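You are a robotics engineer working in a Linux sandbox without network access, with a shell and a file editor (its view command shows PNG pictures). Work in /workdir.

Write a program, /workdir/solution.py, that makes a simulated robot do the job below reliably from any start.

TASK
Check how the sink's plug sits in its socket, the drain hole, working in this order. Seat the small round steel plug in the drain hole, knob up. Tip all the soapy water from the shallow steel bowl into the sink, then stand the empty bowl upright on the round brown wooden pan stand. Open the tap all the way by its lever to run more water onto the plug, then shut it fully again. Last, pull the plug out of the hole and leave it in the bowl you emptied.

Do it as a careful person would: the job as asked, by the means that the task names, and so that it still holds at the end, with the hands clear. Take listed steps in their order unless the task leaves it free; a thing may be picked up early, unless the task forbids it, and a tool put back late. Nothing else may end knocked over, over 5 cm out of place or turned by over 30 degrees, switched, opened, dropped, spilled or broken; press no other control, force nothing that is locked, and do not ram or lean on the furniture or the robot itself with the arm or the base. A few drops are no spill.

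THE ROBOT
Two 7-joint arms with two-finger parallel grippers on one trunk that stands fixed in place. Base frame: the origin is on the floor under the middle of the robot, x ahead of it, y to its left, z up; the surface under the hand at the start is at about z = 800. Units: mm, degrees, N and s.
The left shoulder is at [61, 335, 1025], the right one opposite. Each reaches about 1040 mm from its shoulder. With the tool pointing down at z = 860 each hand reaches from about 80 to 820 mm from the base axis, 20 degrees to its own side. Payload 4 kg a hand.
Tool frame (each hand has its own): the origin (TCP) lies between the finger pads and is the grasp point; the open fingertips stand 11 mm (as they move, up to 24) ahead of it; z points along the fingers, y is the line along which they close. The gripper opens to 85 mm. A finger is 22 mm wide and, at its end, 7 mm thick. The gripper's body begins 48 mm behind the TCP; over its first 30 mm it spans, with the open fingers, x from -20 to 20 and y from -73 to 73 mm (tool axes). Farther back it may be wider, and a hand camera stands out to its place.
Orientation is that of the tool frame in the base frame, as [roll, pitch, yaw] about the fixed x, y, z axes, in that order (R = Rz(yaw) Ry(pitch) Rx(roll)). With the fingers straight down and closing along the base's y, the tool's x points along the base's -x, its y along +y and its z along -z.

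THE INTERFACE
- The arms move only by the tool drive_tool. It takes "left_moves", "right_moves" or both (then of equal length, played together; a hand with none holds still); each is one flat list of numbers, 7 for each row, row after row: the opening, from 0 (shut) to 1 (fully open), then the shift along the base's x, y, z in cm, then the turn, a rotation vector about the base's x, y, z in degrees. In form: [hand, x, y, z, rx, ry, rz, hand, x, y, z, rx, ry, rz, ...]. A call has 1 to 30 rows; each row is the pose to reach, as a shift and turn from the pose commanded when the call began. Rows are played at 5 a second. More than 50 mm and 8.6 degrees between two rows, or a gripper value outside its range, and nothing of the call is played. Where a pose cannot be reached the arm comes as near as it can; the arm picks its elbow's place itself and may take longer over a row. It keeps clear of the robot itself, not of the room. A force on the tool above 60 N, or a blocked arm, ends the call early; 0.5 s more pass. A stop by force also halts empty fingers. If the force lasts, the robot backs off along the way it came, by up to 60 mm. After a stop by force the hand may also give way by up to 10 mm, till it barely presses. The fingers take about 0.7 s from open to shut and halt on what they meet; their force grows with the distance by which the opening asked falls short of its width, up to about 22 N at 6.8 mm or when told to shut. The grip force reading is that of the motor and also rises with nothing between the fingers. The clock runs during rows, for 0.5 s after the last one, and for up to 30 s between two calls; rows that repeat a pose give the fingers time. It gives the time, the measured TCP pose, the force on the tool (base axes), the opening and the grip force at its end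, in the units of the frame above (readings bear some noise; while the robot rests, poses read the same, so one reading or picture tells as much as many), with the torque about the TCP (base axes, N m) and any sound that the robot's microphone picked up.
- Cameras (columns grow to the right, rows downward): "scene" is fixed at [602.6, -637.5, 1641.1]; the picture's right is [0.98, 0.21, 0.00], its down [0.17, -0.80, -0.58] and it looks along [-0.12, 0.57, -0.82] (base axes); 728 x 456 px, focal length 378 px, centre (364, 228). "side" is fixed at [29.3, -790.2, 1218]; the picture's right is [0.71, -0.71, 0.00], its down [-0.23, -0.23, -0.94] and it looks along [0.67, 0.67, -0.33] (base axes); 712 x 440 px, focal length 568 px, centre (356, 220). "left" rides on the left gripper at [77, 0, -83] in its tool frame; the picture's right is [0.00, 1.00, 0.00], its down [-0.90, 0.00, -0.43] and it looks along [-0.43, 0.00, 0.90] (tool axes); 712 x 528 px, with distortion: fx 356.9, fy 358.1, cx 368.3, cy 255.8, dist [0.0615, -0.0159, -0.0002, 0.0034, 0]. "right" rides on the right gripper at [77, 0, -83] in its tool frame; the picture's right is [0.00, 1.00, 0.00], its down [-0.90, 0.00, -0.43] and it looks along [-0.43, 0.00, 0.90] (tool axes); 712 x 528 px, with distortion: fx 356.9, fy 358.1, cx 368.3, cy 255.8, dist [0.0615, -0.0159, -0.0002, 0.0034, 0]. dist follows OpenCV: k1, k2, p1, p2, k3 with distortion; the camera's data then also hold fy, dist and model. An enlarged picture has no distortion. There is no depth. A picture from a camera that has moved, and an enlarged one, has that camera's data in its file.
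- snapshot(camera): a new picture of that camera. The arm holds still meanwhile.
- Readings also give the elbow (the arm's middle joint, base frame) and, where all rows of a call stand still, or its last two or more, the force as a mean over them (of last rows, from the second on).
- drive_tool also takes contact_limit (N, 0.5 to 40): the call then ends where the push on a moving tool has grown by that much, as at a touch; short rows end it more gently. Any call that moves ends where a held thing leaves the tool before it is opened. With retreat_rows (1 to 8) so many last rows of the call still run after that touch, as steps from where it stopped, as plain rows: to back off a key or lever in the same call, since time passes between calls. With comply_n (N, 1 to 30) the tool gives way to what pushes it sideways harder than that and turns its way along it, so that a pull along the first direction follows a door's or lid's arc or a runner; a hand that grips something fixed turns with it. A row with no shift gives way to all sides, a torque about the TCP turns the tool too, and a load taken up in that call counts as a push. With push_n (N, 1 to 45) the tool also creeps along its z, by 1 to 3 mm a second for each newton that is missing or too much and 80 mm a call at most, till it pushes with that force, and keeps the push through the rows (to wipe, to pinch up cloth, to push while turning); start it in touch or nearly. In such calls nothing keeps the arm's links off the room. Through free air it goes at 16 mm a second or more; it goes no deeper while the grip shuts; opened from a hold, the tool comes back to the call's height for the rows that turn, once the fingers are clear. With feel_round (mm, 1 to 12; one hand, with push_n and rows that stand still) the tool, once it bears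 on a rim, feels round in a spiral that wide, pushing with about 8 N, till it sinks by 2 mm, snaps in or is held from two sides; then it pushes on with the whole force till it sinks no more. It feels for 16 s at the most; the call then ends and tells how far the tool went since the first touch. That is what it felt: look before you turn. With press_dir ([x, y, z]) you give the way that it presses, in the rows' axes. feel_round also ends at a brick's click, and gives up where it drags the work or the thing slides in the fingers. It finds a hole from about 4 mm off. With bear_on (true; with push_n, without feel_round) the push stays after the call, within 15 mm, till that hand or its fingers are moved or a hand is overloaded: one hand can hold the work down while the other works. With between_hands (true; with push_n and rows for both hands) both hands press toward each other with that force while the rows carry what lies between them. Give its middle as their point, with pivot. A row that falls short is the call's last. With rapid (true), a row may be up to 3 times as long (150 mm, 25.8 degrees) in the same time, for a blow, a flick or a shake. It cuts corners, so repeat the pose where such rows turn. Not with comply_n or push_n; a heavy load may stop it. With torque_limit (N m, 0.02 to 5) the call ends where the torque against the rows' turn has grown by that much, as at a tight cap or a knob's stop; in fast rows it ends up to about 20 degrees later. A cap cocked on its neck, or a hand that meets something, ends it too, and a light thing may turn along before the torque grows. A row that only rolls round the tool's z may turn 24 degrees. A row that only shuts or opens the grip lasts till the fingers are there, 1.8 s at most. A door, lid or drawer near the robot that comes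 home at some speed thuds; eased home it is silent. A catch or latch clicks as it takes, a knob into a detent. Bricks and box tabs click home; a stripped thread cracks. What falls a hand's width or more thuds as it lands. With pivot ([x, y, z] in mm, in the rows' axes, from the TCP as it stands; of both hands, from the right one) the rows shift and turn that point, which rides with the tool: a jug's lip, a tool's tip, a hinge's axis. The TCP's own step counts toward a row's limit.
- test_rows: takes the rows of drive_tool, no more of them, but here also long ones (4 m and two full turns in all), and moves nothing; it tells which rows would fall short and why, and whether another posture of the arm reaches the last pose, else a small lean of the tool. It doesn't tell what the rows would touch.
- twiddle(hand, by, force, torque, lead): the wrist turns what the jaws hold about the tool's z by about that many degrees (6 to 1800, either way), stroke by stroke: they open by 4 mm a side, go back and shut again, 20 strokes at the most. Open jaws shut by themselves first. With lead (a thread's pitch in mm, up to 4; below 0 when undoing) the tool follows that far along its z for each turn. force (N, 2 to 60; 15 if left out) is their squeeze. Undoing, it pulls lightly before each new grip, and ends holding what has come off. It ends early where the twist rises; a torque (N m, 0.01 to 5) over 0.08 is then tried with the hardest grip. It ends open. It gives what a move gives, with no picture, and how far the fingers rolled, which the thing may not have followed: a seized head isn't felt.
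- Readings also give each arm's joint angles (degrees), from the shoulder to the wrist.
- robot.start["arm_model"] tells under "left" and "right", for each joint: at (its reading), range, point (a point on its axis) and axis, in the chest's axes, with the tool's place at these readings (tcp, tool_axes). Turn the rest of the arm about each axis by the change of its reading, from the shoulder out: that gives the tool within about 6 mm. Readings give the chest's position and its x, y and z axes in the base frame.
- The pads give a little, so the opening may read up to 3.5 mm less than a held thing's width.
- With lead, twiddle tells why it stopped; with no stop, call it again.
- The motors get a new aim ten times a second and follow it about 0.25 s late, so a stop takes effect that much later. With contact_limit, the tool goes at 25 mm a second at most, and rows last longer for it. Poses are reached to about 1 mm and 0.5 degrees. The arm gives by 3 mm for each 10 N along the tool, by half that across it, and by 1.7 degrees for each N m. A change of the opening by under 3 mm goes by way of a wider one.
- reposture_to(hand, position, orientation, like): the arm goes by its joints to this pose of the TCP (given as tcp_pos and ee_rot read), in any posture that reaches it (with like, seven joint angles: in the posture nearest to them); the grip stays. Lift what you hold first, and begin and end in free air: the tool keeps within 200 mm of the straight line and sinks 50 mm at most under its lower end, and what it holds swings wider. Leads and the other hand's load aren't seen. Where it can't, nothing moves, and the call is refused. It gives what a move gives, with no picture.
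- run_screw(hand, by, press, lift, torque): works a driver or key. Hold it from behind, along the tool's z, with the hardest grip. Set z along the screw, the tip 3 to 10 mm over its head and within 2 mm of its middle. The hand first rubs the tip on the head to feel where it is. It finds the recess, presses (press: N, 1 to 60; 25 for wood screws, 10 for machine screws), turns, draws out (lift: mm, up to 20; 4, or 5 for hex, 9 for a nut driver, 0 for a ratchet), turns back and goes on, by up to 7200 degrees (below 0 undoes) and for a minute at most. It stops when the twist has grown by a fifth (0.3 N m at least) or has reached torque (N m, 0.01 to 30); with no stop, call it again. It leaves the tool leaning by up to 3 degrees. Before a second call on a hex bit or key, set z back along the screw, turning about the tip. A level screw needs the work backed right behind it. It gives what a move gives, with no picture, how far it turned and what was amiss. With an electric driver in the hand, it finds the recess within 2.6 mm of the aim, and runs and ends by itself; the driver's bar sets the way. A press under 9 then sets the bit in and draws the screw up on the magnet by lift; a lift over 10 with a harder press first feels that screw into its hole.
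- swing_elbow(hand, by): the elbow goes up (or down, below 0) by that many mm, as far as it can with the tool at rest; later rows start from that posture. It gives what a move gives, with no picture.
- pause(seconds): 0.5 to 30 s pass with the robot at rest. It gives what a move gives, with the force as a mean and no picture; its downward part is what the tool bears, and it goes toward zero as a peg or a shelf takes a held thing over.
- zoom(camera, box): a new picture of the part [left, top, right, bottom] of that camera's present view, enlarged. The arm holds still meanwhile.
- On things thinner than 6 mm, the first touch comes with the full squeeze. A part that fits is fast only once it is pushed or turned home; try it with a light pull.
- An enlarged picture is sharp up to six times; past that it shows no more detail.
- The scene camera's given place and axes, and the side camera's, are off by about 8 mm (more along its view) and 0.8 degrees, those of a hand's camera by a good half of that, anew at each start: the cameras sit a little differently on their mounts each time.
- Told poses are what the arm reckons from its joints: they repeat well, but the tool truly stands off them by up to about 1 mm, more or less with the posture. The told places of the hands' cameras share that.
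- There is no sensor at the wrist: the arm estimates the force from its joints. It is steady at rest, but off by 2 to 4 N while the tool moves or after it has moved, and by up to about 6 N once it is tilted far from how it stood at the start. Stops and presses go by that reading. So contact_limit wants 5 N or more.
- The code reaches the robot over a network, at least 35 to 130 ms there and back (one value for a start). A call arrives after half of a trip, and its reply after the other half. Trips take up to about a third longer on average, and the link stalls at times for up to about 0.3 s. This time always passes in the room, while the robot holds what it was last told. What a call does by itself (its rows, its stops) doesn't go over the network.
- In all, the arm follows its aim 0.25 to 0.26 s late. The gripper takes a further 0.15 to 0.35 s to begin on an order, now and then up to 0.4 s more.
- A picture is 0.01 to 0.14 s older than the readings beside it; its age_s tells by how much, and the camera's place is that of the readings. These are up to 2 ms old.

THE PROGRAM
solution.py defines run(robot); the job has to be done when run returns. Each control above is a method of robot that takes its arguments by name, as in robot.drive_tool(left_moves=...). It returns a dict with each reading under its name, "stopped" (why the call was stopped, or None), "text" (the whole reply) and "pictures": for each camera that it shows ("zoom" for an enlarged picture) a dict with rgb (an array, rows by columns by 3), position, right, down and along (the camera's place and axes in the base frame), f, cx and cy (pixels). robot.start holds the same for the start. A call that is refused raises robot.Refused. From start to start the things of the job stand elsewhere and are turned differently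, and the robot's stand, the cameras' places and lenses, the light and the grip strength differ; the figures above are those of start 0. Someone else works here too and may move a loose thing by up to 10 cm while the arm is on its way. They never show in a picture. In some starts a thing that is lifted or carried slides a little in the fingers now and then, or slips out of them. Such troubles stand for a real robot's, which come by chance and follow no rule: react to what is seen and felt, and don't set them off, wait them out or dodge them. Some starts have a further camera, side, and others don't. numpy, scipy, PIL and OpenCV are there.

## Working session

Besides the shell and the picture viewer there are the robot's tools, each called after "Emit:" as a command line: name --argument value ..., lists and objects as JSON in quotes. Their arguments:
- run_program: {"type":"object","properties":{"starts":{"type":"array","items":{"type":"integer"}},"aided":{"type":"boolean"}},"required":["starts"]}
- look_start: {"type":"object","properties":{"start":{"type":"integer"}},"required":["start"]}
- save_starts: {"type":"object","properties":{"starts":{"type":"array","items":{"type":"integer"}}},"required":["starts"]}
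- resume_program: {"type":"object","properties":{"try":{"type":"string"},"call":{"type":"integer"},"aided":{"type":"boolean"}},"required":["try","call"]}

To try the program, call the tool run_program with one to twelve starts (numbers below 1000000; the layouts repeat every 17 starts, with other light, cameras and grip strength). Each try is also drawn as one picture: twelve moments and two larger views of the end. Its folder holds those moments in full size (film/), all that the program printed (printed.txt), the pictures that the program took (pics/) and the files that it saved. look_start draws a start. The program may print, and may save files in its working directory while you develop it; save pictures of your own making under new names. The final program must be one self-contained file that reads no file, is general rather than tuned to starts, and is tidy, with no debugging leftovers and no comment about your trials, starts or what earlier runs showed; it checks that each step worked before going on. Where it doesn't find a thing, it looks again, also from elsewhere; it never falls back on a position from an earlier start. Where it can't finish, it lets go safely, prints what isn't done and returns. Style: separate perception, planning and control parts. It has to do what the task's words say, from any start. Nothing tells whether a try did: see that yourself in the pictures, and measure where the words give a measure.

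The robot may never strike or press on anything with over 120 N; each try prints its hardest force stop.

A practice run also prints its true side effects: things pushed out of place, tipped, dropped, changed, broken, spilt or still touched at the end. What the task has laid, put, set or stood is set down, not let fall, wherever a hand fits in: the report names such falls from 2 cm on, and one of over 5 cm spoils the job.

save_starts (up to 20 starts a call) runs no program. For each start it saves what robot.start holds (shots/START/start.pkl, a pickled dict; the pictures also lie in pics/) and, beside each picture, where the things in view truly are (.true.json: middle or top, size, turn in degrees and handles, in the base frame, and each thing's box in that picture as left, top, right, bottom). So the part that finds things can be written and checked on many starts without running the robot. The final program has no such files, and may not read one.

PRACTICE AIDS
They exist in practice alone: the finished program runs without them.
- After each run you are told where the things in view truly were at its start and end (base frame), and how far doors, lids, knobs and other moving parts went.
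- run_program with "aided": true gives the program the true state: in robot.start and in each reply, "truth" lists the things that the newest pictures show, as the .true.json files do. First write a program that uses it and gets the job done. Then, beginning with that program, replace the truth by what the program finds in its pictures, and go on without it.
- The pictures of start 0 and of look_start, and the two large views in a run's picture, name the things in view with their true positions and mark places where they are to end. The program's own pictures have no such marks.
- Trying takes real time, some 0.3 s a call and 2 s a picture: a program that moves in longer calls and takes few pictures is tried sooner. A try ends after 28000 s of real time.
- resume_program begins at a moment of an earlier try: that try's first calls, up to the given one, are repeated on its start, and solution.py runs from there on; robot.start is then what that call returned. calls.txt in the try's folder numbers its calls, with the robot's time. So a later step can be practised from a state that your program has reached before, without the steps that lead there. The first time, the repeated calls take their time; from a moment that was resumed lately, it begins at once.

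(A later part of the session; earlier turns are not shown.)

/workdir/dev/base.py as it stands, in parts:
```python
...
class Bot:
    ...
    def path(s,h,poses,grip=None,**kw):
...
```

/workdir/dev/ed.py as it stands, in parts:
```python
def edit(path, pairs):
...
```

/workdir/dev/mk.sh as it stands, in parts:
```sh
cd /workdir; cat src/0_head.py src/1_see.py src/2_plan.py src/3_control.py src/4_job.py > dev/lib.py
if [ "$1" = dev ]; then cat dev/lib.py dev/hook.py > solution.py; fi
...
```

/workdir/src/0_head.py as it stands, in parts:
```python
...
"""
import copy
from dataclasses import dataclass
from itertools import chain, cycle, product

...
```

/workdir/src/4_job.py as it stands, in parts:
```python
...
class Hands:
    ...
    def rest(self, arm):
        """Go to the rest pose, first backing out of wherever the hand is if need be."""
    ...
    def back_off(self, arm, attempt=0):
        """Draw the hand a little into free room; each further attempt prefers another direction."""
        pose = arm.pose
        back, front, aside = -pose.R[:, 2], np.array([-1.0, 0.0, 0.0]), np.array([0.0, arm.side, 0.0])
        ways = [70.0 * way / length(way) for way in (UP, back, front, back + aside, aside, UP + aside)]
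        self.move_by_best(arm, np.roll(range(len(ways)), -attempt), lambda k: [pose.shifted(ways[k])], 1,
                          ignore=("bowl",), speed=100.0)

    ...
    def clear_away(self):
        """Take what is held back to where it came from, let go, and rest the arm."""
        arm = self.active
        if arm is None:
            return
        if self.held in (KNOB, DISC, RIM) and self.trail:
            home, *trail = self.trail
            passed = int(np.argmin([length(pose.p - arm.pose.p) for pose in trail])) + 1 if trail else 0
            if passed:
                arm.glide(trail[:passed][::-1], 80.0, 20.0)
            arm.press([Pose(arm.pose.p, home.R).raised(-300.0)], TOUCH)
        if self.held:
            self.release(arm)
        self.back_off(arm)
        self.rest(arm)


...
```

```bash
cd /workdir; cat src/2_plan.py
```

```text
# ======================================================================================
# Planning
# ======================================================================================

KNOB_IN_TOOL = np.array([-4.0, 0.0, 16.0])      # where the knob lies between the pads
PLUG_LEAN = 36.0
BOWL_LEAN = 30.0                        # puts the pads' diagonal upright on the bowl's wall
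LEVER_LEAN = 52.0
RIGHTING_LEAN = 60.0                    # the most that the basin's length allows
POUR_TILT = 100.0
POUR_PLACES = (-55.0, -40.0, -20.0, -70.0)     # along the basin's edge
CARRY_HEIGHT = 25.0                     # things are carried low, so that a slip does no harm
STAND_CLEARANCE = 45.0                  # leaves room for a bowl that has slid down in the fingers
LIFT_HEIGHT = 16.0
BOWL_LIFT = 14.0                        # from much higher, a full bowl that slides down sloshes over
SAFE_MARGIN = 5.0                       # a way with less room than this is not chosen
SWING_MARGIN = 15.0                     # the same for moves by the joints
AMPLE_MARGIN = 30.0                     # more room than this is no better
GOOD_ENOUGH = 52.0                      # a rating at which the search for a better way ends
SWIVELS = (0.0, 30.0, -30.0, 60.0, -60.0)
ELBOW_SLACK = 20.0                      # the robot picks the elbow's place itself, about this near to the model's
STRAIGHT_WRIST = 18.0                   # with the wrist bent less than this, the elbow strays farther
UPRIGHT_ARM = 4.0                       # with the upper arm this near to upright, the shoulder's angles are a toss-up
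START_LIFTS = (0.0, 80.0, -60.0, 160.0)     # a way then begins higher or lower

# The hand as spheres in the tool frame: x, y, z, radius.
HAND_SPHERES = np.array(
    [[0, 0, z, 39] for z in (-105, -140, -175, -210, -245)]
    + [[0, 0, -309, 58], [0, 0, -70, 24], [84, 0, -96, 19], [55, 0, -113, 12], [-38, 0, -100, 27]]
    + [[x, s * y, z, r] for s in (-1, 1)
       for x, y, z, r in ((60, 27, -149, 23), (0, 50, -64, 20), (0, 40, -28, 16), (0, 26, 2, 13))],
    float)
# For each sphere of the upper arm, the forearm and the hand: how much it goes along with the elbow.
ELBOW_SHARE = np.r_[np.linspace(0.0, 1.0, 8)[1:], np.linspace(1.0, 0.0, 7)[1:], np.zeros(len(HAND_SPHERES))]


def hand_axes(heading, lean):
    """Fingers leaning from straight down towards a heading, the camera on the upper side."""
    return turn(z=heading) @ turn(y=-lean) @ np.diag([1.0, -1.0, -1.0])


def bearing(v):
    return float(np.degrees(np.arctan2(v[1], v[0])))


def knob_grip(plug_foot, heading):
    axes = hand_axes(heading, PLUG_LEAN)
    return Pose(plug_foot + UP * KNOB_Z - axes @ KNOB_IN_TOOL, axes)


def plug_way(plug_foot, heading, slant):
    """The way down to the knob: far, near, just above, there. A slant way ducks under the spout."""
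    grip, back = knob_grip(plug_foot, heading), -slant * turn(z=heading)[:, 0]
    return [grip.shifted(85.0 * back + 205.0 * UP), grip.shifted(35.0 * back + 70.0 * UP), grip.raised(25.0), grip]


def disc_grip(place, heading, lean):
    """The tool across the rim of a tilted plug that rests on a place."""
    return Pose(place + UP * KNOB_TOP, hand_axes(heading, lean))


def turnover_way(sink, side, start, end):
    """Tool poses that move the plug from one grip to another: far, just above, there, lifted, across, above, there."""
    if in_basin(sink, start.p):
        far, lifted = Pose(sink.to_world([-90.0, side * 110.0, 210.0]), start.R), start.raised(CARRY_HEIGHT)
    else:
        far, lifted = start.raised(200.0), start.raised(BOWL_H + STAND_H + CARRY_HEIGHT)
    across = Pose(np.r_[end.p[:2], lifted.p[2]], end.R)
    return [far, start.raised(45.0), start, lifted, across, end.raised(LIFT_HEIGHT), end]


def righting_grips(sink, side, plug):
    """Pairs of grips that bring a sloping plug so near to upright that it tips on to its foot.

    The hand takes it from its high side, camera down, and lets go lying along the basin, camera up.
    """
    if plug.tilt == SLOPING:
        for lean, x, heading in product((-30.0, -20.0), (-50.0, 20.0), (85.0, 95.0)):
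            yield (disc_grip(plug.place, plug.heading, lean),
                   disc_grip(sink.to_world([x, -side * 145.0, 0.0]), -side * heading, RIGHTING_LEAN))


def laying_grips(sink, side, plug):
    """Pairs of grips that lay an overturned plug in free room, sloping, its high side towards either arm."""
    place = sink.to_world([-90.0, side * 50.0, 0.0])
    for skew, lean, sign in product((0.0, 25.0, -25.0), (0.0, 18.0, 36.0, -15.0, -30.0, 48.0), (1.0, -1.0)):
        facing = 90.0 - 90.0 * sign     # the hand faces the plug's high side, or its low side
        heading = plug.heading + facing + skew if plug.tilt == SLOPING else -side * (60.0 + 1.5 * skew)
        off_high_side = facing + skew if plug.tilt == SLOPING else facing
        end_lean = np.clip(10.0, *sorted(lean + sign * (plug.tilt - tilt) for tilt in (125.0, 148.0)))
        for high_side in (side * 70.0, -side * 75.0):
            yield disc_grip(plug.place, heading, lean), disc_grip(place, high_side + off_high_side, end_lean)


def rim_grip(side, sag=0.0):
    """The tool in the frame of a bowl: origin in the rim's middle, x the way it will pour.

    A lifted bowl sags in the fingers; the hand makes up for that.
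    """
    return Pose(np.array([-2.0, -side * (BOWL_R - 6.0), -22.0]),
                turn(x=side * (BOWL_FLARE + sag)) @ hand_axes(0.0, BOWL_LEAN))


def bowl_grip(bowl_foot, heading, side, sag=0.0):
    return bowl_frame(bowl_foot + UP * BOWL_H, heading) @ rim_grip(side, sag)


def bowl_way(bowl_foot, heading, side, slant):
    """The way down to the bowl's wall: far, near, just above, there. A slant way ducks under the spout."""
    grip, back = bowl_grip(bowl_foot, heading, side), -slant * turn(z=heading)[:, 0]
    return [grip.shifted(100.0 * back + 195.0 * UP), grip.shifted(30.0 * back + 100.0 * UP), grip.raised(60.0), grip]


def bowl_frame(rim_middle, heading):
    return Pose(np.asarray(rim_middle, float), turn(z=heading))


def bowl_under(tool, side, sag):
    """The foot of the bowl that the tool holds."""
    return tool.to_world(rim_grip(side, sag).to_local(-UP * BOWL_H))


def low_lift(foot, stand):
    """How high over the counter the full bowl is held at a place: just clear of it, and of the stand."""
    gap = flat_distance(foot, stand) - BOWL_FOOT_R - STAND_R
    return BOWL_LIFT + STAND_H * float(np.clip((35.0 - gap) / 25.0, 0.0, 1.0))


def low_way(start, goal, stand, side, sag):
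    """Tool poses that carry the full bowl to a goal, rising only where the stand is in its way."""
    poses = subdivide(start, [goal], 14.0, 8.0)
    feet = [bowl_under(pose, side, sag) for pose in poses]
    return [pose.raised(stand[2] + low_lift(foot, stand) - foot[2]) for pose, foot in zip(poses, feet)]


def pour_way(sink, stand, side, x, sag):
    """Tool poses that tip the bowl over the basin's edge, at x along it.

    As long as it is full the bowl stays low over the counter, where it has not far to fall.
    """
    edge = np.array([x, side * BASIN_HALF[1], SINK_DEPTH])
    place = edge + [0.0, side * 25.0, 0.0]
    level = bowl_frame(place + UP * (low_lift(sink.to_world(place), stand) + BOWL_H), -90.0 * side)
    return [sink @ level.turned(turn(x=side * POUR_TILT * share), edge).shifted(
        share * np.array([0.0, -side * 25.0, 20.0])) @ rim_grip(side, sag) for share in np.linspace(0.0, 1.0, 7)]


def way_out_of_basin(sink, side, foot):
    """Places for the bowl's foot that lead from the basin's floor to above its edge, clear of the spout."""
    return [foot + UP * 40.0] + [sink.to_world([-80.0, side * 110.0, z]) for z in (40.0, SINK_DEPTH + CARRY_HEIGHT)]


def past_the_spout(sink, side, start):
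    """Tool poses that lead round the front of the spout to this side of the basin."""
    _, y, z = sink.to_local(start.p)
    return [Pose(sink.to_world([-120.0, across, max(z, SINK_DEPTH + 60.0)]), start.R) for across in (y, side * 150.0)]


def way_into_bowl(start, bowl_foot, heading):
    """Tool poses that take the held plug over the bowl's rim: beside it, above its middle, on its floor."""
    grip = knob_grip(bowl_foot + UP * BOWL_FLOOR, heading)
    above = grip.raised(BOWL_H + CARRY_HEIGHT)
    away = (start.p - above.p) * [1, 1, 0]
    if length(away) > BOWL_R:
        away *= (BOWL_R + PLUG_R + 20.0) / length(away)
    return [above.shifted(away), above, grip]


def bowl_place(sink, stand):
    """Where the bowl's foot goes on the stand: in the middle, unless the rim would meet the wall."""
    place = sink.to_local(stand) + UP * STAND_H
    place[0] = min(place[0], BACK_WALL_X - BOWL_R - 5.0)
    return sink.to_world(place)


def lever_grip(sink, heading, angle):
    """The tool holding the lever's rod when the lever is opened by this angle."""
    axes = turn(x=LEVER_SPLAY) @ hand_axes(heading, LEVER_LEAN)
    shut = Pose(LEVER_HANDLE - 6.0 * axes[:, 2], axes)
    return sink @ shut.turned(turn(y=-angle), LEVER_PIVOT)


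def camera_over(place, height, heading, lean=25.0):
    """The tool pose whose camera looks at a place from this height."""
    axes = hand_axes(heading, lean)
    sight = axes @ np.array([-0.43, 0.0, 0.90])
    camera = np.asarray(place, float) + sight * height / sight[2]
    return Pose(camera - axes @ np.array([77.0, 0.0, -83.0]), axes)


def subdivide(start, waypoints, step, angle):
    """Poses along straight lines through the waypoints, at most step and angle apart."""
    poses = []
    for goal in waypoints:
        count = int(np.ceil(max(length(goal.p - start.p) / step,
                                length(turn_between(start.R, goal.R)) / angle, 1e-6)))
        poses += [start.towards(goal, k / count) for k in range(1, count + 1)]
        start = goal
    return poses


class Kinematics:
    """An arm's joints, from the model that the robot gives."""

    REACH_UNIT = 300.0                  # mm that weigh as much as a radian
    LIMIT_ZONE = 16.0                   # this near to a joint's limit, the robot moves the others instead
    UPPER_ARM_TILT, UPPER_ARM_ROLL, ELBOW, WRIST_BEND = 1, 2, 3, 5

    def __init__(self, start, hand):
        model = start["arm_model"][hand]
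        chest = Pose(np.array(start["chest position"], float), np.array(start["chest axes"], float).T)
        self.home = np.array(model["at"], float)
        self.low, self.high = np.array(model["range"], float).T
        self.points = chest.to_world(model["point"])
        axes = np.array(model["axis"], float) @ chest.R.T
        self.axes = axes / np.linalg.norm(axes, axis=1, keepdims=True)
        self.tool = chest @ Pose(np.array(model["tcp"], float), np.array(model["tool_axes"], float).T)
        self.shoulder = self.points[1]

    def forward(self, joints):
        """The tool's pose, with a point on each joint's axis and the axes."""
        R, p, points, axes = np.eye(3), np.zeros(3), [], []
        for point, axis, angle in zip(self.points, self.axes, joints - self.home):
            points.append(R @ point + p)
            axes.append(R @ axis)
            step = turn(*(axis * angle))
            p, R = p + R @ (point - step @ point), R @ step
        return Pose(p, R) @ self.tool, np.array(points), np.array(axes)

    def solve(self, joints, goal, rounds, fixed=None):
        """Joints for a pose by least motion, as the robot picks them; None if out of reach."""
        for _ in range(rounds):
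            tool, points, axes = self.forward(joints)
            error = np.r_[(goal.p - tool.p) / self.REACH_UNIT, np.radians(turn_between(tool.R, goal.R))]
            if length(error) < 2e-3:
                return joints
            jacobian = np.vstack([np.cross(axes, tool.p - points).T / self.REACH_UNIT, axes.T])
            ease = np.where(np.arange(len(joints)) == fixed, 0.0, 1.0)
            change = self._least_motion(jacobian, ease, error)
            tight = np.where(change > 0.0, self.high - joints, joints - self.low) < self.LIMIT_ZONE
            if tight.any():
                change = self._least_motion(jacobian, np.where(tight, 0.03, 1.0) * ease, error)
            joints = np.clip(joints + change * min(1.0, 20.0 / (np.abs(change).max() + 1e-9)), self.low, self.high)
        return None

    @staticmethod
    def _least_motion(jacobian, ease, error):
        eased = jacobian * ease
        return np.degrees(eased.T @ np.linalg.solve(eased @ jacobian.T + 1e-4 * np.eye(6), error))

    def follow(self, joints, poses):
        """The postures along a row of close poses; None if one is out of reach."""
        postures = []
        for pose in poses:
            joints = self.solve(joints, pose, 6)
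            if joints is None:
                return None
            postures.append(joints)
        return postures

    def posture(self, goal, swivel):
        """Joints for a pose with the elbow up and swung aside by this roll of the upper arm."""
        for roll in (0.0, 110.0, -110.0):
            seed = np.array([0.8 * swivel, 25.0, swivel, 95.0, 0.0, 55.0, roll])
            joints = self.solve(seed, goal, 25, fixed=self.UPPER_ARM_ROLL)
            if joints is not None:
                return joints
        return None

    def joint_room(self, joints):
        """Degrees to the nearest joint limit or the stretched elbow."""
        return min(np.min(joints - self.low), np.min(self.high - joints), joints[self.ELBOW] - 15.0)

    def spheres(self, joints):
        tool, points, _ = self.forward(joints)
        shoulder, elbow, wrist = points[1], points[self.ELBOW], points[self.WRIST_BEND]
        return np.vstack([np.c_[np.linspace(shoulder, elbow, 8)[1:], np.linspace(54.0, 72.0, 7)],
                          np.c_[np.linspace(elbow, wrist, 7)[1:], np.linspace(64.0, 50.0, 6)],
                          np.c_[tool.to_world(HAND_SPHERES[:, :3]), HAND_SPHERES[:, 3]]])


class Room:
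    """What an arm must keep clear of: counter, basin, walls, shelf, tap and loose things."""

    def __init__(self, sink):
        self.sink = sink
        self.loose = {}
        arc = np.linspace(0.0, np.pi, 21)
        column_x = LEVER_PIVOT[0]
        self.tap = np.vstack([
            [[column_x, 0.0, z, 24.0] for z in np.arange(SINK_DEPTH, 265.0, 15.0)],
            [[column_x, 0.0, z, 13.0] for z in np.arange(270.0, SPOUT_ARC_Z, 15.0)],
            [[column_x + SPOUT_ARC_R * (np.cos(a) - 1), 0.0, SPOUT_ARC_Z + SPOUT_ARC_R * np.sin(a), 13.0]
             for a in arc],
            [[SPOUT_OUTLET[0], 0.0, z, 14.0] for z in np.arange(SPOUT_OUTLET[2], SPOUT_ARC_Z, 12.0)]])

    def put(self, name, foot, radius, height, hollow=False):
        """Note an upright round thing that stands in the way."""
        self.loose[name] = (np.asarray(foot, float), radius, height, hollow)

    def remove(self, name):
        self.loose.pop(name, None)

    def clearances(self, spheres, other_arm, ignore=()):
        """The gap between each sphere and the nearest obstacle."""
        centres, radii = spheres[:, :3], spheres[:, 3]
        local = self.sink.to_local(centres)
        x, y, z = local.T
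        corner = 50.0
        outside = np.abs(np.c_[x - BASIN_MIDDLE_X, y]) - (np.array(BASIN_HALF) - 10.0 - corner)
        to_basin_wall = corner - np.linalg.norm(np.maximum(outside, 0.0), axis=1) - np.minimum(outside.max(axis=1), 0.0)
        beside = np.maximum(np.maximum(to_basin_wall, COUNTER_FRONT_X - x), 0.0)
        above = z - SINK_DEPTH
        gaps = [np.where(beside > 0, np.hypot(beside, np.maximum(above, 0.0)), above), z,
                BACK_WALL_X - x, SIDE_WALL_Y - y,
                np.linalg.norm(np.maximum((local - SHELF_CORNER) * [-1, 1, -1], 0.0), axis=1),
                *(np.hypot(np.maximum(y - edge, 0.0), np.maximum(above - tall, 0.0)) for edge, tall in NEXT_COUNTER),
                self._to_spheres(local, self.tap), self._to_spheres(centres, other_arm) - 20.0]
        for name, (foot, radius, height, hollow) in self.loose.items():
            if name not in ignore:
                out = np.linalg.norm((centres - foot)[:, :2], axis=1) - radius
                out = np.abs(out) if hollow else np.maximum(out, 0.0)
                gaps.append(np.hypot(out, np.maximum(centres[:, 2] - foot[2] - height, 0.0)))
        return np.min(gaps, axis=0) - radii

    @staticmethod
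    def _to_spheres(points, spheres):
        return np.min(np.linalg.norm(points[:, None] - spheres[:, :3], axis=2) - spheres[:, 3], axis=1)


class Planner:
    """Rehearses an arm's ways on its model, and picks the one with the most room."""

    def __init__(self, arms, room):
        self.arms, self.room = arms, room
        self.last_start, self.bad_starts = None, []

    def note_dead_end(self):
        """The way that was last set out on did not work out; others are preferred from now on."""
        if self.last_start is not None:
            self.bad_starts.append(self.last_start)

    def rate(self, arm, waypoints, ignore=(), swing=None, least=SAFE_MARGIN):
        """How much room a way has, around the arm and in its joints; -inf if it is unsafe.

        It begins where the arm is. With swing, the arm gets to the first waypoint by moving its
        joints straight to these angles.
        """
        model, swung, start = arm.model, [], arm.pose
        if swing is not None:
            swung, start, waypoints = list(np.linspace(arm.joints, swing, 20)), waypoints[0], waypoints[1:]
        led = model.follow(arm.joints if swing is None else swing, [start, *subdivide(start, waypoints, 30.0, 7.0)])
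        if led is None:
            return -np.inf
        straightness = np.maximum(1.0 - np.abs(np.array(led)[1:, model.WRIST_BEND]) / STRAIGHT_WRIST, 0.0)
        straying = ELBOW_SLACK + np.minimum(12.0 * np.cumsum(np.r_[0.0, straightness]), 35.0)
        slack = np.outer(np.r_[np.zeros(len(swung)), straying], ELBOW_SHARE)

        other = next(a for a in self.arms.values() if a is not arm)
        obstacle = other.model.spheres(other.joints)
        gaps = np.array([self.room.clearances(model.spheres(q), obstacle, () if k < len(swung) else ignore)
                         for k, q in enumerate(swung + led)])
        joint_room = np.array([2.0 * model.joint_room(q) for q in swung + led])
        margins = np.minimum(np.min(gaps - slack, axis=1), joint_room)
        needed = np.r_[np.full(len(swung), SWING_MARGIN), np.full(len(led), least)]
        if np.any(margins < np.minimum(needed, margins[0] - 1.0)):
            return -np.inf
        comfort = np.minimum(np.min(gaps - 2.0 * slack, axis=1), np.minimum(joint_room, AMPLE_MARGIN))
        return float(comfort[1:].min() + comfort.mean() - 15.0 * straightness.max(initial=0.0))

    def is_clear(self, arm, waypoints, ignore=()):
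        return np.isfinite(self.rate(arm, waypoints, ignore, least=0.0))

    def choose(self, arm, options, way_of, ignore=()):
        """The option whose way, from where the tool is, has the most room. Earlier ones are preferred."""
        return self._best([(0.5 * rank, option) for rank, option in enumerate(options)],
                          lambda option: self.rate(arm, way_of(option), ignore))

    def choose_with_posture(self, arm, options, way_of, ignore=()):
        """Likewise, with the pose and the joint angles in which to begin the way."""
        starts = {}

        def rate(choice):
            first, *rest = way_of(choice[0])
            for lift in START_LIFTS if rest else START_LIFTS[:1]:
                start = first.raised(lift)
                joints = arm.model.posture(start, choice[1])
                if joints is None:
                    return -np.inf
                if abs(joints[arm.model.UPPER_ARM_TILT]) >= UPRIGHT_ARM:
                    break
            starts[choice] = start, joints
            dead_ends = sum(np.abs(joints - bad).max() < 10.0 for bad in self.bad_starts)
            return self.rate(arm, [start, *rest], ignore, joints) - 20.0 * dead_ends

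        choice = self._best([(0.5 * rank + abs(swivel) / 20.0, (option, swivel))
                             for rank, option in enumerate(options) for swivel in SWIVELS], rate)
        self.last_start = starts[choice][1]
        return choice[0], *starts[choice]

    @staticmethod
    def _best(priced_options, rate):
        best, best_score = None, -np.inf
        for price, option in sorted(priced_options, key=lambda entry: entry[0]):
            if best_score >= GOOD_ENOUGH - price:
                break
            score = rate(option) - price
            if score > best_score:
                best, best_score = option, score
        if best is None:
            raise Trouble("the arm has no safe way there")
        return best


def headings_near(heading, spread=135.0, step=15.0):
    offsets = sorted(np.arange(-spread, spread + 1.0, step), key=abs)
    return [heading + offset for offset in offsets]
```

```bash
cd /workdir; cat src/1_see.py
```

```text
# ======================================================================================
# Perception
# ======================================================================================

def small_pose(numbers):
    """Pose of three shifts and a rotation vector."""
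    return Pose(np.array(numbers[:3], float), turn(*numbers[3:6]))


def sink_pose(numbers):
    """The sink's frame from the drain's place and a yaw."""
    return Pose(np.array(numbers[:3], float), turn(z=numbers[3]))


NO_SHIFT = small_pose(np.zeros(6))
CLOSE_VIEW = 520.0                      # from farther off, steel is not told from steel
BOWL_FIT = 0.58                         # how well the bowl's shape has to fit a picture
UNDERSIDE_FIT = 0.45                    # the same for the plug's underside


class View:
    """A picture with its camera. A hand's picture also knows where the fingers hide the room."""

    def __init__(self, picture, mount=NO_SHIFT, tool=None, width=None):
        rgb = np.asarray(picture["rgb"], np.float32)
        self.told = Pose(np.array(picture["position"], float),
                         np.array([picture[axis] for axis in ("right", "down", "along")], float).T)
        self.camera = self.told @ mount
        self.focal = np.array([picture["f"], picture.get("fy") or picture["f"]], float)
        self.centre = np.array([picture["cx"], picture["cy"]], float)
        self.distortion = np.array(picture.get("dist", np.zeros(5)), float)
        self.size = np.array(rgb.shape[1::-1])
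        floor = 0.1 * float(np.mean(rgb)) + 3.0
        self.bright = np.log(cv2.GaussianBlur(rgb.mean(axis=2), (0, 0), 0.8) + floor)
        smooth = np.log(cv2.GaussianBlur(rgb, (0, 0), 2.0) + floor)
        self.warm = 3.0 * (smooth[..., 0] - 0.5 * (smooth[..., 1] + smooth[..., 2]))
        gx, gy = (cv2.Sobel(self.bright, cv2.CV_32F, *order) / 8.0 for order in ((1, 0), (0, 1)))
        self.lines = np.dstack([gx * gx - gy * gy, 2.0 * gx * gy]) / (gx * gx + gy * gy + 0.02 ** 2)[..., None]
        self.tool, self.clear = tool, np.ones(rgb.shape[:2], np.uint8)
        if tool is not None:
            self._hide_fingers(width)

    def _hide(self, corners):
        cv2.fillConvexPoly(self.clear, cv2.convexHull(self.pixels(corners).astype(np.int32)), 0)

    def _hide_fingers(self, width):
        inner, tip = width / 2.0 - 2.0, 26.0 - 13.0 * (width / 85.0) ** 2
        pad = [(x, y, z) for x in (-13, 13) for y in (inner, inner + 12) for z in (tip, tip - 40)]
        link = [(x, y, tip - 36) for x in (-14, 14) for y in (inner, inner + 18)]
        link += [(x, y, -60) for x in (-21, 19) for y in (min(inner, 12), inner / 3.5 + 64)]
        for side in (-1, 1):
            for corners in (pad, link):
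                self._hide(self.tool.to_world(np.array(corners) * [1, side, 1]))

    def mounted(self, error):
        """This view, with the error in its camera's mounting taken out."""
        view = copy.copy(self)
        view.camera = self.told @ error
        return view

    def without(self, corners):
        """This view, leaving out what lies behind the hull of these points."""
        view = copy.copy(self)
        view.clear = self.clear.copy()
        view._hide(corners)
        return view

    def unmasked(self):
        view = copy.copy(self)
        view.clear = np.ones_like(self.clear)
        return view

    def pixels(self, points):
        local = self.camera.to_local(points)
        depth = np.maximum(local[..., 2], 1.0)
        x, y = np.clip(local[..., 0] / depth, -1.6, 1.6), np.clip(local[..., 1] / depth, -1.6, 1.6)
        k1, k2, p1, p2, k3 = self.distortion
        r2 = np.minimum(x * x + y * y, 2.0)
        radial = 1.0 + r2 * (k1 + r2 * (k2 + r2 * k3))
        bent = np.stack([x * radial + 2 * p1 * x * y + p2 * (r2 + 2 * x * x),
                         y * radial + 2 * p2 * x * y + p1 * (r2 + 2 * y * y)], axis=-1)
        return np.where(local[..., 2:] > 1.0, bent * self.focal + self.centre, -1.0)

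    @staticmethod
    def sample(layer, pixels):
        table = pixels.astype(np.float32).reshape(-1, pixels.shape[-2], 2)
        return cv2.remap(layer, table, None, cv2.INTER_LINEAR).reshape(pixels.shape[:-1])

    def shows(self, pixels):
        inside = np.all((pixels >= 2.0) & (pixels <= self.size - 3.0), axis=-1)
        return inside & (self.sample(self.clear, pixels) > 0)

    def values(self, layer, points):
        """A layer's values at those of the points that are in view."""
        pixels = self.pixels(points)
        return self.sample(layer, pixels)[self.shows(pixels)]


@dataclass(frozen=True)
class Outline:
    """Points on a thing's edge, each with the edge's direction and that towards its brighter side.

    The layer says what makes the edge: a step in "bright" or "warm", or "lines" of either sign.
    """
    points: np.ndarray
    along: np.ndarray
    inward: np.ndarray
    layer: str = "bright"

    def at(self, pose):
        return Outline(pose.to_world(self.points), self.along @ pose.R.T, self.inward @ pose.R.T, self.layer)


def circle(radius, z, count, bright_inside=True, layer="bright"):
    angles = np.linspace(0.0, 2.0 * np.pi, count, endpoint=False)
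    outward = np.c_[np.cos(angles), np.sin(angles), np.zeros(count)]
    return Outline(radius * outward + UP * z, np.cross(UP, outward), -outward if bright_inside else outward, layer)


def straight_edges(edges, layer="bright"):
    """An outline of edges given as start, end, direction towards the bright side, number of points."""
    rows = [[point, np.subtract(end, start) / length(np.subtract(end, start)), inward]
            for start, end, inward, count in edges for point in np.linspace(start, end, count)]
    return Outline(*np.array(rows, float).transpose(1, 0, 2), layer)


def rim_outline():
    (x, y), z, corner = SINK_RIM, SINK_DEPTH + 1.0, 22.0
    return straight_edges([([-x, corner - y, z], [-x, y - corner, z], [1, 0, 0], 40),
                           ([corner - x, y, z], [x - corner, y, z], [0, -1, 0], 40),
                           ([corner - x, -y, z], [x - corner, -y, z], [0, 1, 0], 40)])


def fingers_outline():
    """The tips of the fully open fingers, in the tool frame."""
    y = FULL_OPENING / 2.0
    return straight_edges([edge for s in (-1, 1) for edge in (
        ([7.0, s * y, 10.5], [-8.0, s * y, 10.5], [0, 0, 1], 10),
        ([10.0, s * (y + 2), 8.5], [10.0, s * (y + 5), 8.5], [0, 0, 1], 6),
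        ([-11.0, s * y, 6.0], [-11.0, s * y, -17.0], [-1, 0, 0], 10))])


FINGERS_OUTLINE = fingers_outline()
RIM_OUTLINE = rim_outline()
DRAIN_OUTLINE = circle(DRAIN_RING_R, 0.0, 36, bright_inside=False)
FLANGE_OUTLINE = circle(DRAIN_FLANGE_R, 0.0, 60, bright_inside=False)
BOWL_OUTLINE = circle(BOWL_R + 0.5, BOWL_H, 90, layer="lines")

# A shape is the outlines by which a thing is known.
PLUG_TOP_SHAPE = (circle(KNOB_R + 1.0, KNOB_Z, 24, layer="lines"), circle(PLUG_TOP_R, PLUG_H, 36, layer="lines"))
PLUG_SHAPE = (PLUG_TOP_SHAPE[0], circle(PLUG_R, PLUG_H / 2.0, 48, layer="lines"))
PLUG_ON_DARK_SHAPE = (*PLUG_SHAPE, circle(PLUG_R, PLUG_H / 2.0, 48))
UNDERSIDE_SHAPE = (circle(PLUG_R, 1.0, 48, layer="lines"), circle(HOLE_R, HOLE_Z, 16, bright_inside=False))
BOWL_SHAPE = (BOWL_OUTLINE, circle(BOWL_R + 0.5, BOWL_H, 45))
STAND_SHAPE = (circle(STAND_R, STAND_H / 2.0, 72, layer="warm"),)
STREAM_SHAPE = (straight_edges([([0.0, 0.0, 50.0], [0.0, 0.0, 330.0], [1, 0, 0], 60)], layer="lines"),)


def edge_votes(view, outline, shifts, blur):
    """For each shift of an outline: how many of its points lie on an edge, and how many are in view.

    The edge may be off by about the blur (mm).
    """
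    if outline.layer == "lines":
        distance = np.min(np.linalg.norm(shifts + outline.points.mean(axis=0) - view.camera.p, axis=1))
        spread = max(0.45 * blur * view.focal[0] / distance, 0.6)
        field = cv2.GaussianBlur(view.lines * view.clear[..., None], (0, 0), spread)
        field /= np.linalg.norm(field, axis=2, keepdims=True) + 0.06
    votes, seen = [], []
    for part in np.array_split(shifts, len(shifts) // 4000 + 1):
        points = outline.points + part[:, None]
        inside, outside = (view.pixels(points + sign * blur * outline.inward) for sign in (1, -1))
        visible = view.shows(inside) & view.shows(outside)
        if outline.layer == "lines":
            middle, (dx, dy) = (inside + outside) / 2.0, np.moveaxis(inside - outside, -1, 0)
            vote = (view.sample(field[..., 0], middle) * (dx * dx - dy * dy)
                    + view.sample(field[..., 1], middle) * 2.0 * dx * dy) / (dx * dx + dy * dy + 1e-9)
            vote = vote * np.abs(vote)
        else:
            layer = getattr(view, outline.layer)
            step = view.sample(layer, inside) - view.sample(layer, outside)
            vote = step / (np.abs(step) + 0.15)
        votes.append(np.sum(visible * vote, axis=1))
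        seen.append(visible.sum(axis=1))
    return np.concatenate(votes), np.concatenate(seen)


def trace_edges(view, outline, reach):
    """Look for the edge within reach (mm) of each point. Gives the points in view, and of
    these the edge's pixel, the direction across the edge and whether there is one."""
    middle = view.pixels(outline.points)
    along = view.pixels(outline.points + outline.along) - middle
    inward = view.pixels(outline.points + outline.inward) - middle
    across = along[:, ::-1] * [1, -1] / (np.linalg.norm(along, axis=1, keepdims=True) + 1e-9)
    scale = np.sum(across * inward, axis=1)
    across *= np.sign(scale)[:, None]
    span = np.maximum(np.abs(scale) * reach, 2.5)
    steps = np.linspace(-1.0, 1.0, 41) * span[:, None]
    line = middle[:, None] + steps[..., None] * across[:, None]
    slope = view.sample(view.bright, line + across[:, None]) - view.sample(view.bright, line - across[:, None])
    if outline.layer == "lines":
        slope = np.abs(slope)
    visible = view.shows(line).all(axis=1)
    best = np.argmax(slope, axis=1)
    rows = np.arange(len(best))
    found = (best > 0) & (best < 40) & (slope[rows, best] > 0.03)
    return visible, line[rows, best], across, found


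def fit_outlines(scene_of, guess, spread, reaches, start=None):
    """Fit numbers so that outlines lie on the pictures' edges.

    scene_of turns the numbers into (view, outline) pairs; spread is how far each number may
    be from its guess. Gives the numbers, and for each pair the points on an edge and in view.
    """
    guess, spread = np.array(guess, float), np.array(spread, float)
    numbers = guess if start is None else start
    for reach in reaches:
        traces = [trace_edges(view, outline, reach) for view, outline in scene_of(numbers)]

        def gaps(trial):
            return [np.sum((view.pixels(outline.points) - edge) * across, axis=1)[visible & found]
                    for (view, outline), (visible, edge, across, found) in zip(scene_of(trial), traces)]

        def misfit(trial):
            gap, softness = np.concatenate(gaps(trial)), max(0.25 * reach, 0.7)
            return np.r_[np.sign(gap) * softness * np.sqrt(np.log1p((gap / softness) ** 2)),
                         2.0 * (trial - guess) / spread]

        numbers = least_squares(misfit, numbers, x_scale=spread, max_nfev=15).x
    return numbers, [(int(np.sum(np.abs(gap) < 2.0)), int(trace[0].sum())) for gap, trace in zip(gaps(numbers), traces)]


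def grid(xs, ys, z):
    return np.array([[x, y, z] for x in xs for y in ys], float)


def search(views, shape, shifts, blur, least_seen):
    """How well a shape fits at each shift, 0 to 1, over all the views.

    Points that are hidden count against it once less than the share least_seen is in view.
    """
    votes, seen = np.sum([edge_votes(view, outline, shifts, blur) for view in views for outline in shape], axis=0)
    return votes / np.maximum(seen, least_seen * sum(len(outline.points) for outline in shape))


def rough_sink(views):
    """The drain's place to about a centimetre, or None."""
    xs, ys = np.arange(400.0, 900.0, 4.0), np.arange(-240.0, 240.0, 4.0)
    shifts = grid(xs, ys, COUNTER_Z - SINK_DEPTH)
    rim = search(views, [RIM_OUTLINE], shifts, 10.0, 0.5 * len(views))
    drain = np.mean([cv2.dilate(search([view], [DRAIN_OUTLINE], shifts, 4.5, 1.0).reshape(len(xs), -1),
                                np.ones((5, 5))).ravel() for view in views], axis=0)
    best = np.argmax(rim + drain)
    return shifts[best] if rim[best] > 0.5 and drain[best] > 0.3 else None


def survey_sink(views, finger_views, rough):
    """The sink's frame and the mounting error of each hand's camera; None if the pictures disagree.

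    views are (hand, view) pairs; finger_views are such pairs with the open fingers before the basin.
    """
    def mounts_of(numbers):
        return {hand: small_pose(numbers[4 + 6 * k:]) for k, hand in enumerate(HANDS)}

    def scene_of(numbers, fingers=()):
        sink, mounts = sink_pose(numbers), mounts_of(numbers)
        outlines = RIM_OUTLINE.at(sink), DRAIN_OUTLINE.at(sink)
        return ([(view.mounted(mounts[hand]), outline) for hand, view in views for outline in outlines]
                + [(view.mounted(mounts[hand]), FINGERS_OUTLINE.at(view.tool)) for hand, view in fingers])

    guess = np.r_[rough, np.zeros(13)]
    spread = [20.0, 20.0, 4.0, 2.0] + [4.0, 4.0, 8.0, 0.5, 0.5, 0.5] * 2
    fingers = [(hand, view.unmasked()) for hand, view in finger_views]
    numbers, _ = fit_outlines(scene_of, guess, spread, (16.0, 9.0, 5.0))
    numbers, support = fit_outlines(lambda trial: scene_of(trial, fingers), guess, spread, (5.0, 3.0, 2.0), numbers)
    on_edge, seen = np.sum(support, axis=0)
    return (sink_pose(numbers), mounts_of(numbers)) if on_edge > 0.65 * seen else None


def in_basin(sink, places, margin=0.0):
    from_middle = np.abs(sink.to_local(places)[..., :2] - [BASIN_MIDDLE_X, 0.0])
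    return np.all(from_middle < np.array(BASIN_HALF) - margin, axis=-1)


def counter_places(sink, step):
    """Places on the counter around the basin."""
    places = sink.to_world(grid(np.arange(COUNTER_FRONT_X, BACK_WALL_X, step),
                                np.arange(-640.0, SIDE_WALL_Y, step), SINK_DEPTH))
    return places[~in_basin(sink, places)]


def basin_places(sink, step, radius):
    """Places on the basin's floor for a thing of this radius."""
    places = places_around(sink.p, 240.0, step)
    return places[in_basin(sink, places, radius + 4.0)]


def places_around(middle, reach, step):
    offsets = np.arange(-reach, reach + 0.1, step)
    return middle + grid(offsets, offsets, 0.0)


def find_round(view, shape, places, step, least_fit, least_seen=0.5):
    """The foot of a round thing that stands level at one of these places, or None."""
    fits = search([view], shape, places, step, least_seen)
    best, best_fit = None, least_fit
    for _ in range(4):
        rough = places[np.argmax(fits)]
        fits = np.where(np.linalg.norm(places - rough, axis=1) < 4.0 * step, -1.0, fits)
        near = places_around(rough, 1.5 * step, 0.15 * step)
        fine = search([view], shape, near, 0.45 * step, least_seen)
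        if fine.max() > best_fit:
            weight = np.maximum(fine - fine.max() + 0.04, 0.0)
            best, best_fit = weight @ near / weight.sum(), fine.max()
    return best


def plug_on_counter(view, sink, bowl, bottle):
    """The plug's foot on the dark counter or on the sink's rim, or None.

    The tap's base and, from above, the bottle's cap look much like it; their places are left out.
    """
    places = counter_places(sink, 4.0)
    places = places[beyond(places, sink.to_world(LEVER_PIVOT * [1, 0, 1]), 50.0)]
    if bowl is not None:
        places = places[beyond(places, bowl, BOWL_R)]
    if bottle is not None:
        cap_share = min(BOTTLE_H / (view.camera.p[2] - bottle[2]), 1.0)
        places = places[beyond(places + cap_share * (view.camera.p - places), bottle, BOTTLE_R)]
    on_steel = np.all(np.abs(sink.to_local(places)[:, :2]) < np.array(SINK_RIM) + PLUG_R, axis=1)
    plug = find_round(view, PLUG_ON_DARK_SHAPE, places, 4.0, 0.56)
    return find_round(view, PLUG_SHAPE, places[on_steel], 4.0, 0.53) if plug is None else plug


def bare_ring(view, sink):
    """The points of the drain's black ring that show, and their share; None if the drain is hidden."""
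    ring = circle(DRAIN_RING_R - 5.0, 0.0, 36).at(sink).points
    ring = ring[view.shows(view.pixels(ring))]
    floor = view.values(view.bright, circle(DRAIN_FLANGE_R + 10.0, 0.0, 36).at(sink).points)
    if len(ring) < 24 or len(floor) < 12:
        return None
    dark = np.median(floor) - view.values(view.bright, ring) > 0.68
    return ring[dark], float(dark.mean())


def drain_state(view, sink):
    """The drain is open if a good part of its black ring shows; else it is covered, or hidden from this view."""
    bare = bare_ring(view, sink)
    return "hidden" if bare is None else "open" if bare[1] > 0.3 else "covered"


def plug_in_basin(view, sink):
    """The plug's foot on the basin's floor, or None. It cannot lie where the drain's ring shows."""
    places, bare = basin_places(sink, 3.0, PLUG_R), bare_ring(view, sink)
    if bare is None:
        places = places[beyond(places, sink.p, 30.0)]
    else:
        places = places[np.sum(np.linalg.norm(places[:, None] - bare[0], axis=2) < PLUG_R - 4.0, axis=1) < 4]
    return find_round(view, PLUG_SHAPE, places, 3.0, 0.5)


def plug_in_bowl(view, bowl):
    return find_round(view, PLUG_SHAPE, places_around(bowl + UP * BOWL_FLOOR, 39.0, 3.0), 3.0, 0.48)


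def plug_on_drain(view, sink):
    """The plug's foot if it lies on or by the drain, dry or under water; else None."""
    if drain_state(view, sink) != "covered":
        return None
    return find_round(view, PLUG_TOP_SHAPE, places_around(sink.p, 30.0, 2.0), 2.0, 0.42)


def is_close(view, places):
    return np.linalg.norm(places - view.camera.p, axis=-1) < CLOSE_VIEW


def plug_anywhere(view, sink, bowl, bottle):
    """The plug's foot on the counter or, as far as this view is close enough, on steel; else None."""
    plug = None
    if is_close(view, sink.p):
        plug = plug_on_drain(view, sink)
        plug = plug_in_basin(view, sink) if plug is None else plug
    if plug is None and bowl is not None and length(view.camera.p - bowl) < CLOSE_VIEW - 150.0:
        plug = plug_in_bowl(view, bowl)
    return plug_on_counter(view, sink, bowl, bottle) if plug is None else plug


@dataclass(frozen=True, eq=False)
class OverturnedPlug:
    """A plug that lies underside up on a place: level on its knob, or sloping up towards a heading."""
    place: np.ndarray
    heading: float
    tilt: float

    @property
    def pose(self):
        return Pose(self.place + UP * KNOB_TOP, turn(z=self.heading) @ turn(y=self.tilt))

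    @property
    def shape(self):
        return [outline.at(self.pose) for outline in UNDERSIDE_SHAPE]


def unevenness(view, pose):
    """How much the brightness in a small ring varies, beyond plain shading, as a share of the picture's."""
    ring = np.vstack([circle(radius, HOLE_Z, 32).points for radius in (8.5, 10.0, 11.5, 13.0, 15.0, 17.0)])
    ring = ring[view.shows(view.pixels(pose.to_world(ring)))]
    if len(ring) < 60:
        return 1.0
    brightness = np.exp(view.values(view.bright, pose.to_world(ring)) - view.bright.mean())
    return float(np.std(brightness - ring @ np.linalg.lstsq(ring, brightness, rcond=None)[0]))


def fit_underside(view, guess):
    """The overturned plug that best fits the edges near a guess, and how well (up to 1).

    Round its hole the underside is plain, where an upright plug shows the edges and gleams of its knob.
    """
    def plug_of(numbers):
        return OverturnedPlug(np.r_[numbers[:2], guess.place[2]], numbers[2], guess.tilt)

    numbers, support = fit_outlines(lambda trial: [(view, outline) for outline in plug_of(trial).shape],
                                    [*guess.place[:2], guess.heading], [3.0, 3.0, 20.0], (4.0, 2.5, 1.5))
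    plug, (on_edge, seen) = plug_of(numbers), np.sum(support, axis=0)
    votes = [search([view], [outline], np.zeros((1, 3)), 1.4, 0.6)[0] for outline in plug.shape]
    return plug, (on_edge / max(seen, 40) + sum(votes)) / 3.0 - 3.0 * max(unevenness(view, plug.pose) - 0.06, 0.0)


def landing_places(sink, bowl):
    """Where a dropped plug may lie: in the basin, on the counter or in the bowl."""
    places = np.vstack([basin_places(sink, 3.5, 20.0), counter_places(sink, 3.5)])
    if bowl is None:
        return places
    return np.vstack([places[beyond(places, bowl, BOWL_R)], places_around(bowl + UP * BOWL_FLOOR, 45.0, 3.5)])


def overturned_plug(view, places):
    """The plug if it lies overturned, close by, on one of these places; else None."""
    pixels = view.pixels(places + UP * KNOB_TOP)
    places = places[np.all((pixels > 0.0) & (pixels < view.size), axis=1) & is_close(view, places)]
    if len(places) == 0:
        return None
    fits = []
    for heading, tilt in [(0.0, ON_KNOB), *((heading, SLOPING) for heading in np.arange(0.0, 360.0, 24.0))]:
        rim, hole = OverturnedPlug(np.zeros(3), heading, tilt).shape
        rough = search([view], [rim], places, 3.5, 0.7) + search([view], [hole], places, 3.0, 0.7)
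        fits.append(fit_underside(view, OverturnedPlug(places[np.argmax(rough)], heading, tilt)))
    plug, fit = max(fits, key=lambda entry: entry[1])
    return plug if fit > UNDERSIDE_FIT else None


def drain_middle(view, sink):
    """The middle of the drain's flange as this view has it."""
    flat, [(on_edge, seen)] = fit_outlines(
        lambda xy: [(view, FLANGE_OUTLINE.at(small_pose([*xy, sink.p[2], 0.0, 0.0, 0.0])))],
        sink.p[:2], [3.0, 3.0], (4.0, 2.5, 1.5))
    return np.r_[flat, sink.p[2]] if on_edge > max(0.6 * seen, 20) else sink.p


def bowl_places(sink, stand):
    """Where the bowl may stand: on the counter, on the stand or in the basin."""
    places = counter_places(sink, 5.0)
    if stand is not None:
        places[~beyond(places, stand, STAND_R), 2] += STAND_H
    return np.vstack([places, basin_places(sink, 5.0, BOWL_FOOT_R)])


def bowl_at(view, places):
    return find_round(view, BOWL_SHAPE, places, 5.0, BOWL_FIT)


def bowl_leaning_on(view, stand):
    """For a bowl with one side on the stand, the place on the counter under its rim's middle; else None."""
    best, best_fit = None, 0.0
    for distance, heading in product((85.0, 105.0, 130.0), np.arange(0.0, 360.0, 30.0)):
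        away, slope = turn(z=heading)[:, 0], STAND_H / distance
        lean = NO_SHIFT.turned(turn(*np.degrees(slope * np.cross(UP, away))), UP * BOWL_H).raised(slope * BOWL_FOOT_R)
        shape = [outline.at(lean) for outline in BOWL_SHAPE]
        bowl = find_round(view, shape, places_around(stand + distance * away, 25.0, 5.0), 5.0, BOWL_FIT)
        fit = 0.0 if bowl is None else search([view], shape, bowl[None], 2.0, 0.5)[0]
        if fit > best_fit:
            best, best_fit = bowl, fit
    return best


def bowl_anywhere(view, sink, stand):
    """The bowl's foot, or None. One that leans on the stand can pass for a level one a little aside."""
    bowl = bowl_at(view, bowl_places(sink, stand))
    may_lean = stand is not None and (bowl is None or -14.0 < flat_distance(bowl, stand) - STAND_R < BOWL_FOOT_R)
    leaning = bowl_leaning_on(view, stand) if may_lean else None
    return bowl if leaning is None else leaning


def stand_at(view, places, least_seen=0.5):
    """The stand's foot: a disc that is somewhat warmer in colour, all over, than the counter around it."""
    stand = find_round(view, STAND_SHAPE, places, 5.0, 0.48, least_seen)
    if stand is None:
        return None
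    top = view.values(view.warm, np.vstack([circle(r, STAND_H, 40).points for r in (30.0, 48.0, 62.0)]) + stand)
    around = view.values(view.warm, circle(STAND_R + 14.0, 0.0, 60).points + stand)
    if min(len(top), len(around)) < 10:
        return None
    warmth = top - np.median(around)
    return stand if np.mean((warmth > 0.12) & (warmth < 1.1)) > 0.75 else None


def stand_beside_bowl(view, sink, bowl):
    """The stand's foot if part of it shows beside the bowl; None if the bowl covers it."""
    covered = np.vstack([circle(BOWL_R + 4.0, BOWL_H, 24).points, circle(BOWL_FOOT_R + 4.0, 0.0, 24).points]) + bowl
    places = counter_places(sink, 5.0)
    return stand_at(view.without(covered), places[~beyond(places, bowl, 160.0)], least_seen=0.25)


def bottle_on_counter(view, sink):
    """The foot of the red bottle, the one tall thing by the sink, or None.

    Seen from above, it covers the counter from its foot outwards.
    """
    places = counter_places(sink, 5.0)
    pixels = view.pixels(places[:, None])
    red = places[(view.shows(pixels) & (view.sample(view.warm, pixels) > 2.8))[:, 0]]
    if len(red) < 40:
        return None
    away = (red - view.camera.p) * [1, 1, 0]
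    ranges = np.linalg.norm(away, axis=1)
    front = ranges < np.sort(ranges)[10] + 20.0
    return red[front].mean(axis=0) + 20.0 * away[front].mean(axis=0) / ranges[front].mean()


def stream_fit(view, sink):
    """How clearly a stream of water runs down from the spout, 0 to 1."""
    places = places_around(sink.to_world(SPOUT_OUTLET * [1, 1, 0]), 9.0, 1.5)
    return float(search([view], STREAM_SHAPE, places, 2.5, 0.4).max())
```

```bash
cd /workdir; python - <<'E'
import sys; sys.path.insert(0,'dev')
from ed import edit
edit('0_head.py',[("import copy\n","import copy\nfrom contextlib import suppress\n")])
edit('4_job.py',[("        self.back_off(arm)\n        self.rest(arm)\n","        with suppress(Trouble):\n            self.back_off(arm)\n        self.rest(arm)\n")])
E
sh dev/mk.sh final; python dev/lint.py; cd dev; time python fake.py 'range(17)' 2>&1 | tail -30
```

```text
0 0 OK  t230 cpu7 carry 18/31 q6/wall/lim [16. 74. 24.] [ 1. 14.] [0]
1 0 OK  t255 cpu8 carry 21/37 q6/wall/lim [19. 77. 17.] [ 0. 12.] [0]
2 0 OK  t237 cpu9 carry 20/28 q6/wall/lim [21. 81. 15.] [ 1. 18.] [0]
3 0 OK  t236 cpu16 carry 20/35 q6/wall/lim [21. 67. 11.] [10.  6.] [0]
4 0 OK  t241 cpu15 carry 21/29 q6/wall/lim [19. 86. 21.] [18.  6.] [0]
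5 0 OK  t246 cpu7 carry 18/35 q6/wall/lim [19. 72. 19.] [ 0. 12.] [0]
6 0 OK  t232 cpu8 carry 19/33 q6/wall/lim [16. 84. 17.] [ 1. 10.] [0]
7 0 OK  t233 cpu8 carry 19/29 q6/wall/lim [20. 69. 14.] [ 1. 11.] [0]
9 0 OK  t249 cpu8 carry 20/36 q6/wall/lim [19. 81. 17.] [ 1. 12.] [0]
8 0 OK  t233 cpu9 carry 19/36 q6/wall/lim [19. 84. 12.] [ 1. 11.] [0]
10 0 OK  t237 cpu8 carry 19/31 q6/wall/lim [20. 69. 27.] [ 1. 13.] [0]
11 0 OK  t247 cpu7 carry 20/33 q6/wall/lim [18. 77. 17.] [ 0. 10.] [0]
12 0 OK  t237 cpu7 carry 18/32 q6/wall/lim [16. 81. 16.] [ 1. 14.] [0]
13 0 OK  t238 cpu8 carry 20/30 q6/wall/lim [13. 81. 25.] [1. 9.] [0]
14 0 OK  t236 cpu9 carry 19/35 q6/wall/lim [20. 86. 12.] [16.  6.] [0]
15 0 OK  t233 cpu10 carry 19/35 q6/wall/lim [18. 78. 20.] [ 1. 13.] [0]
16 0 OK  t243 cpu8 carry 19/35 q6/wall/lim [19. 81. 15.] [ 1. 14.] [0]
17 of 17
real	1m19.596s
user	2m31.030s
sys	0m0.549s
```

```bash
cd /workdir; md5sum solution.py dev/lib.py; cp -r src dev/src_054; cp solution.py dev/solution_054.py; grep -n "truth\|open(\|pickle\|imwrite" solution.py
```

```text
56214116846de387ee74be6d38444d89  solution.py
56214116846de387ee74be6d38444d89  dev/lib.py
```

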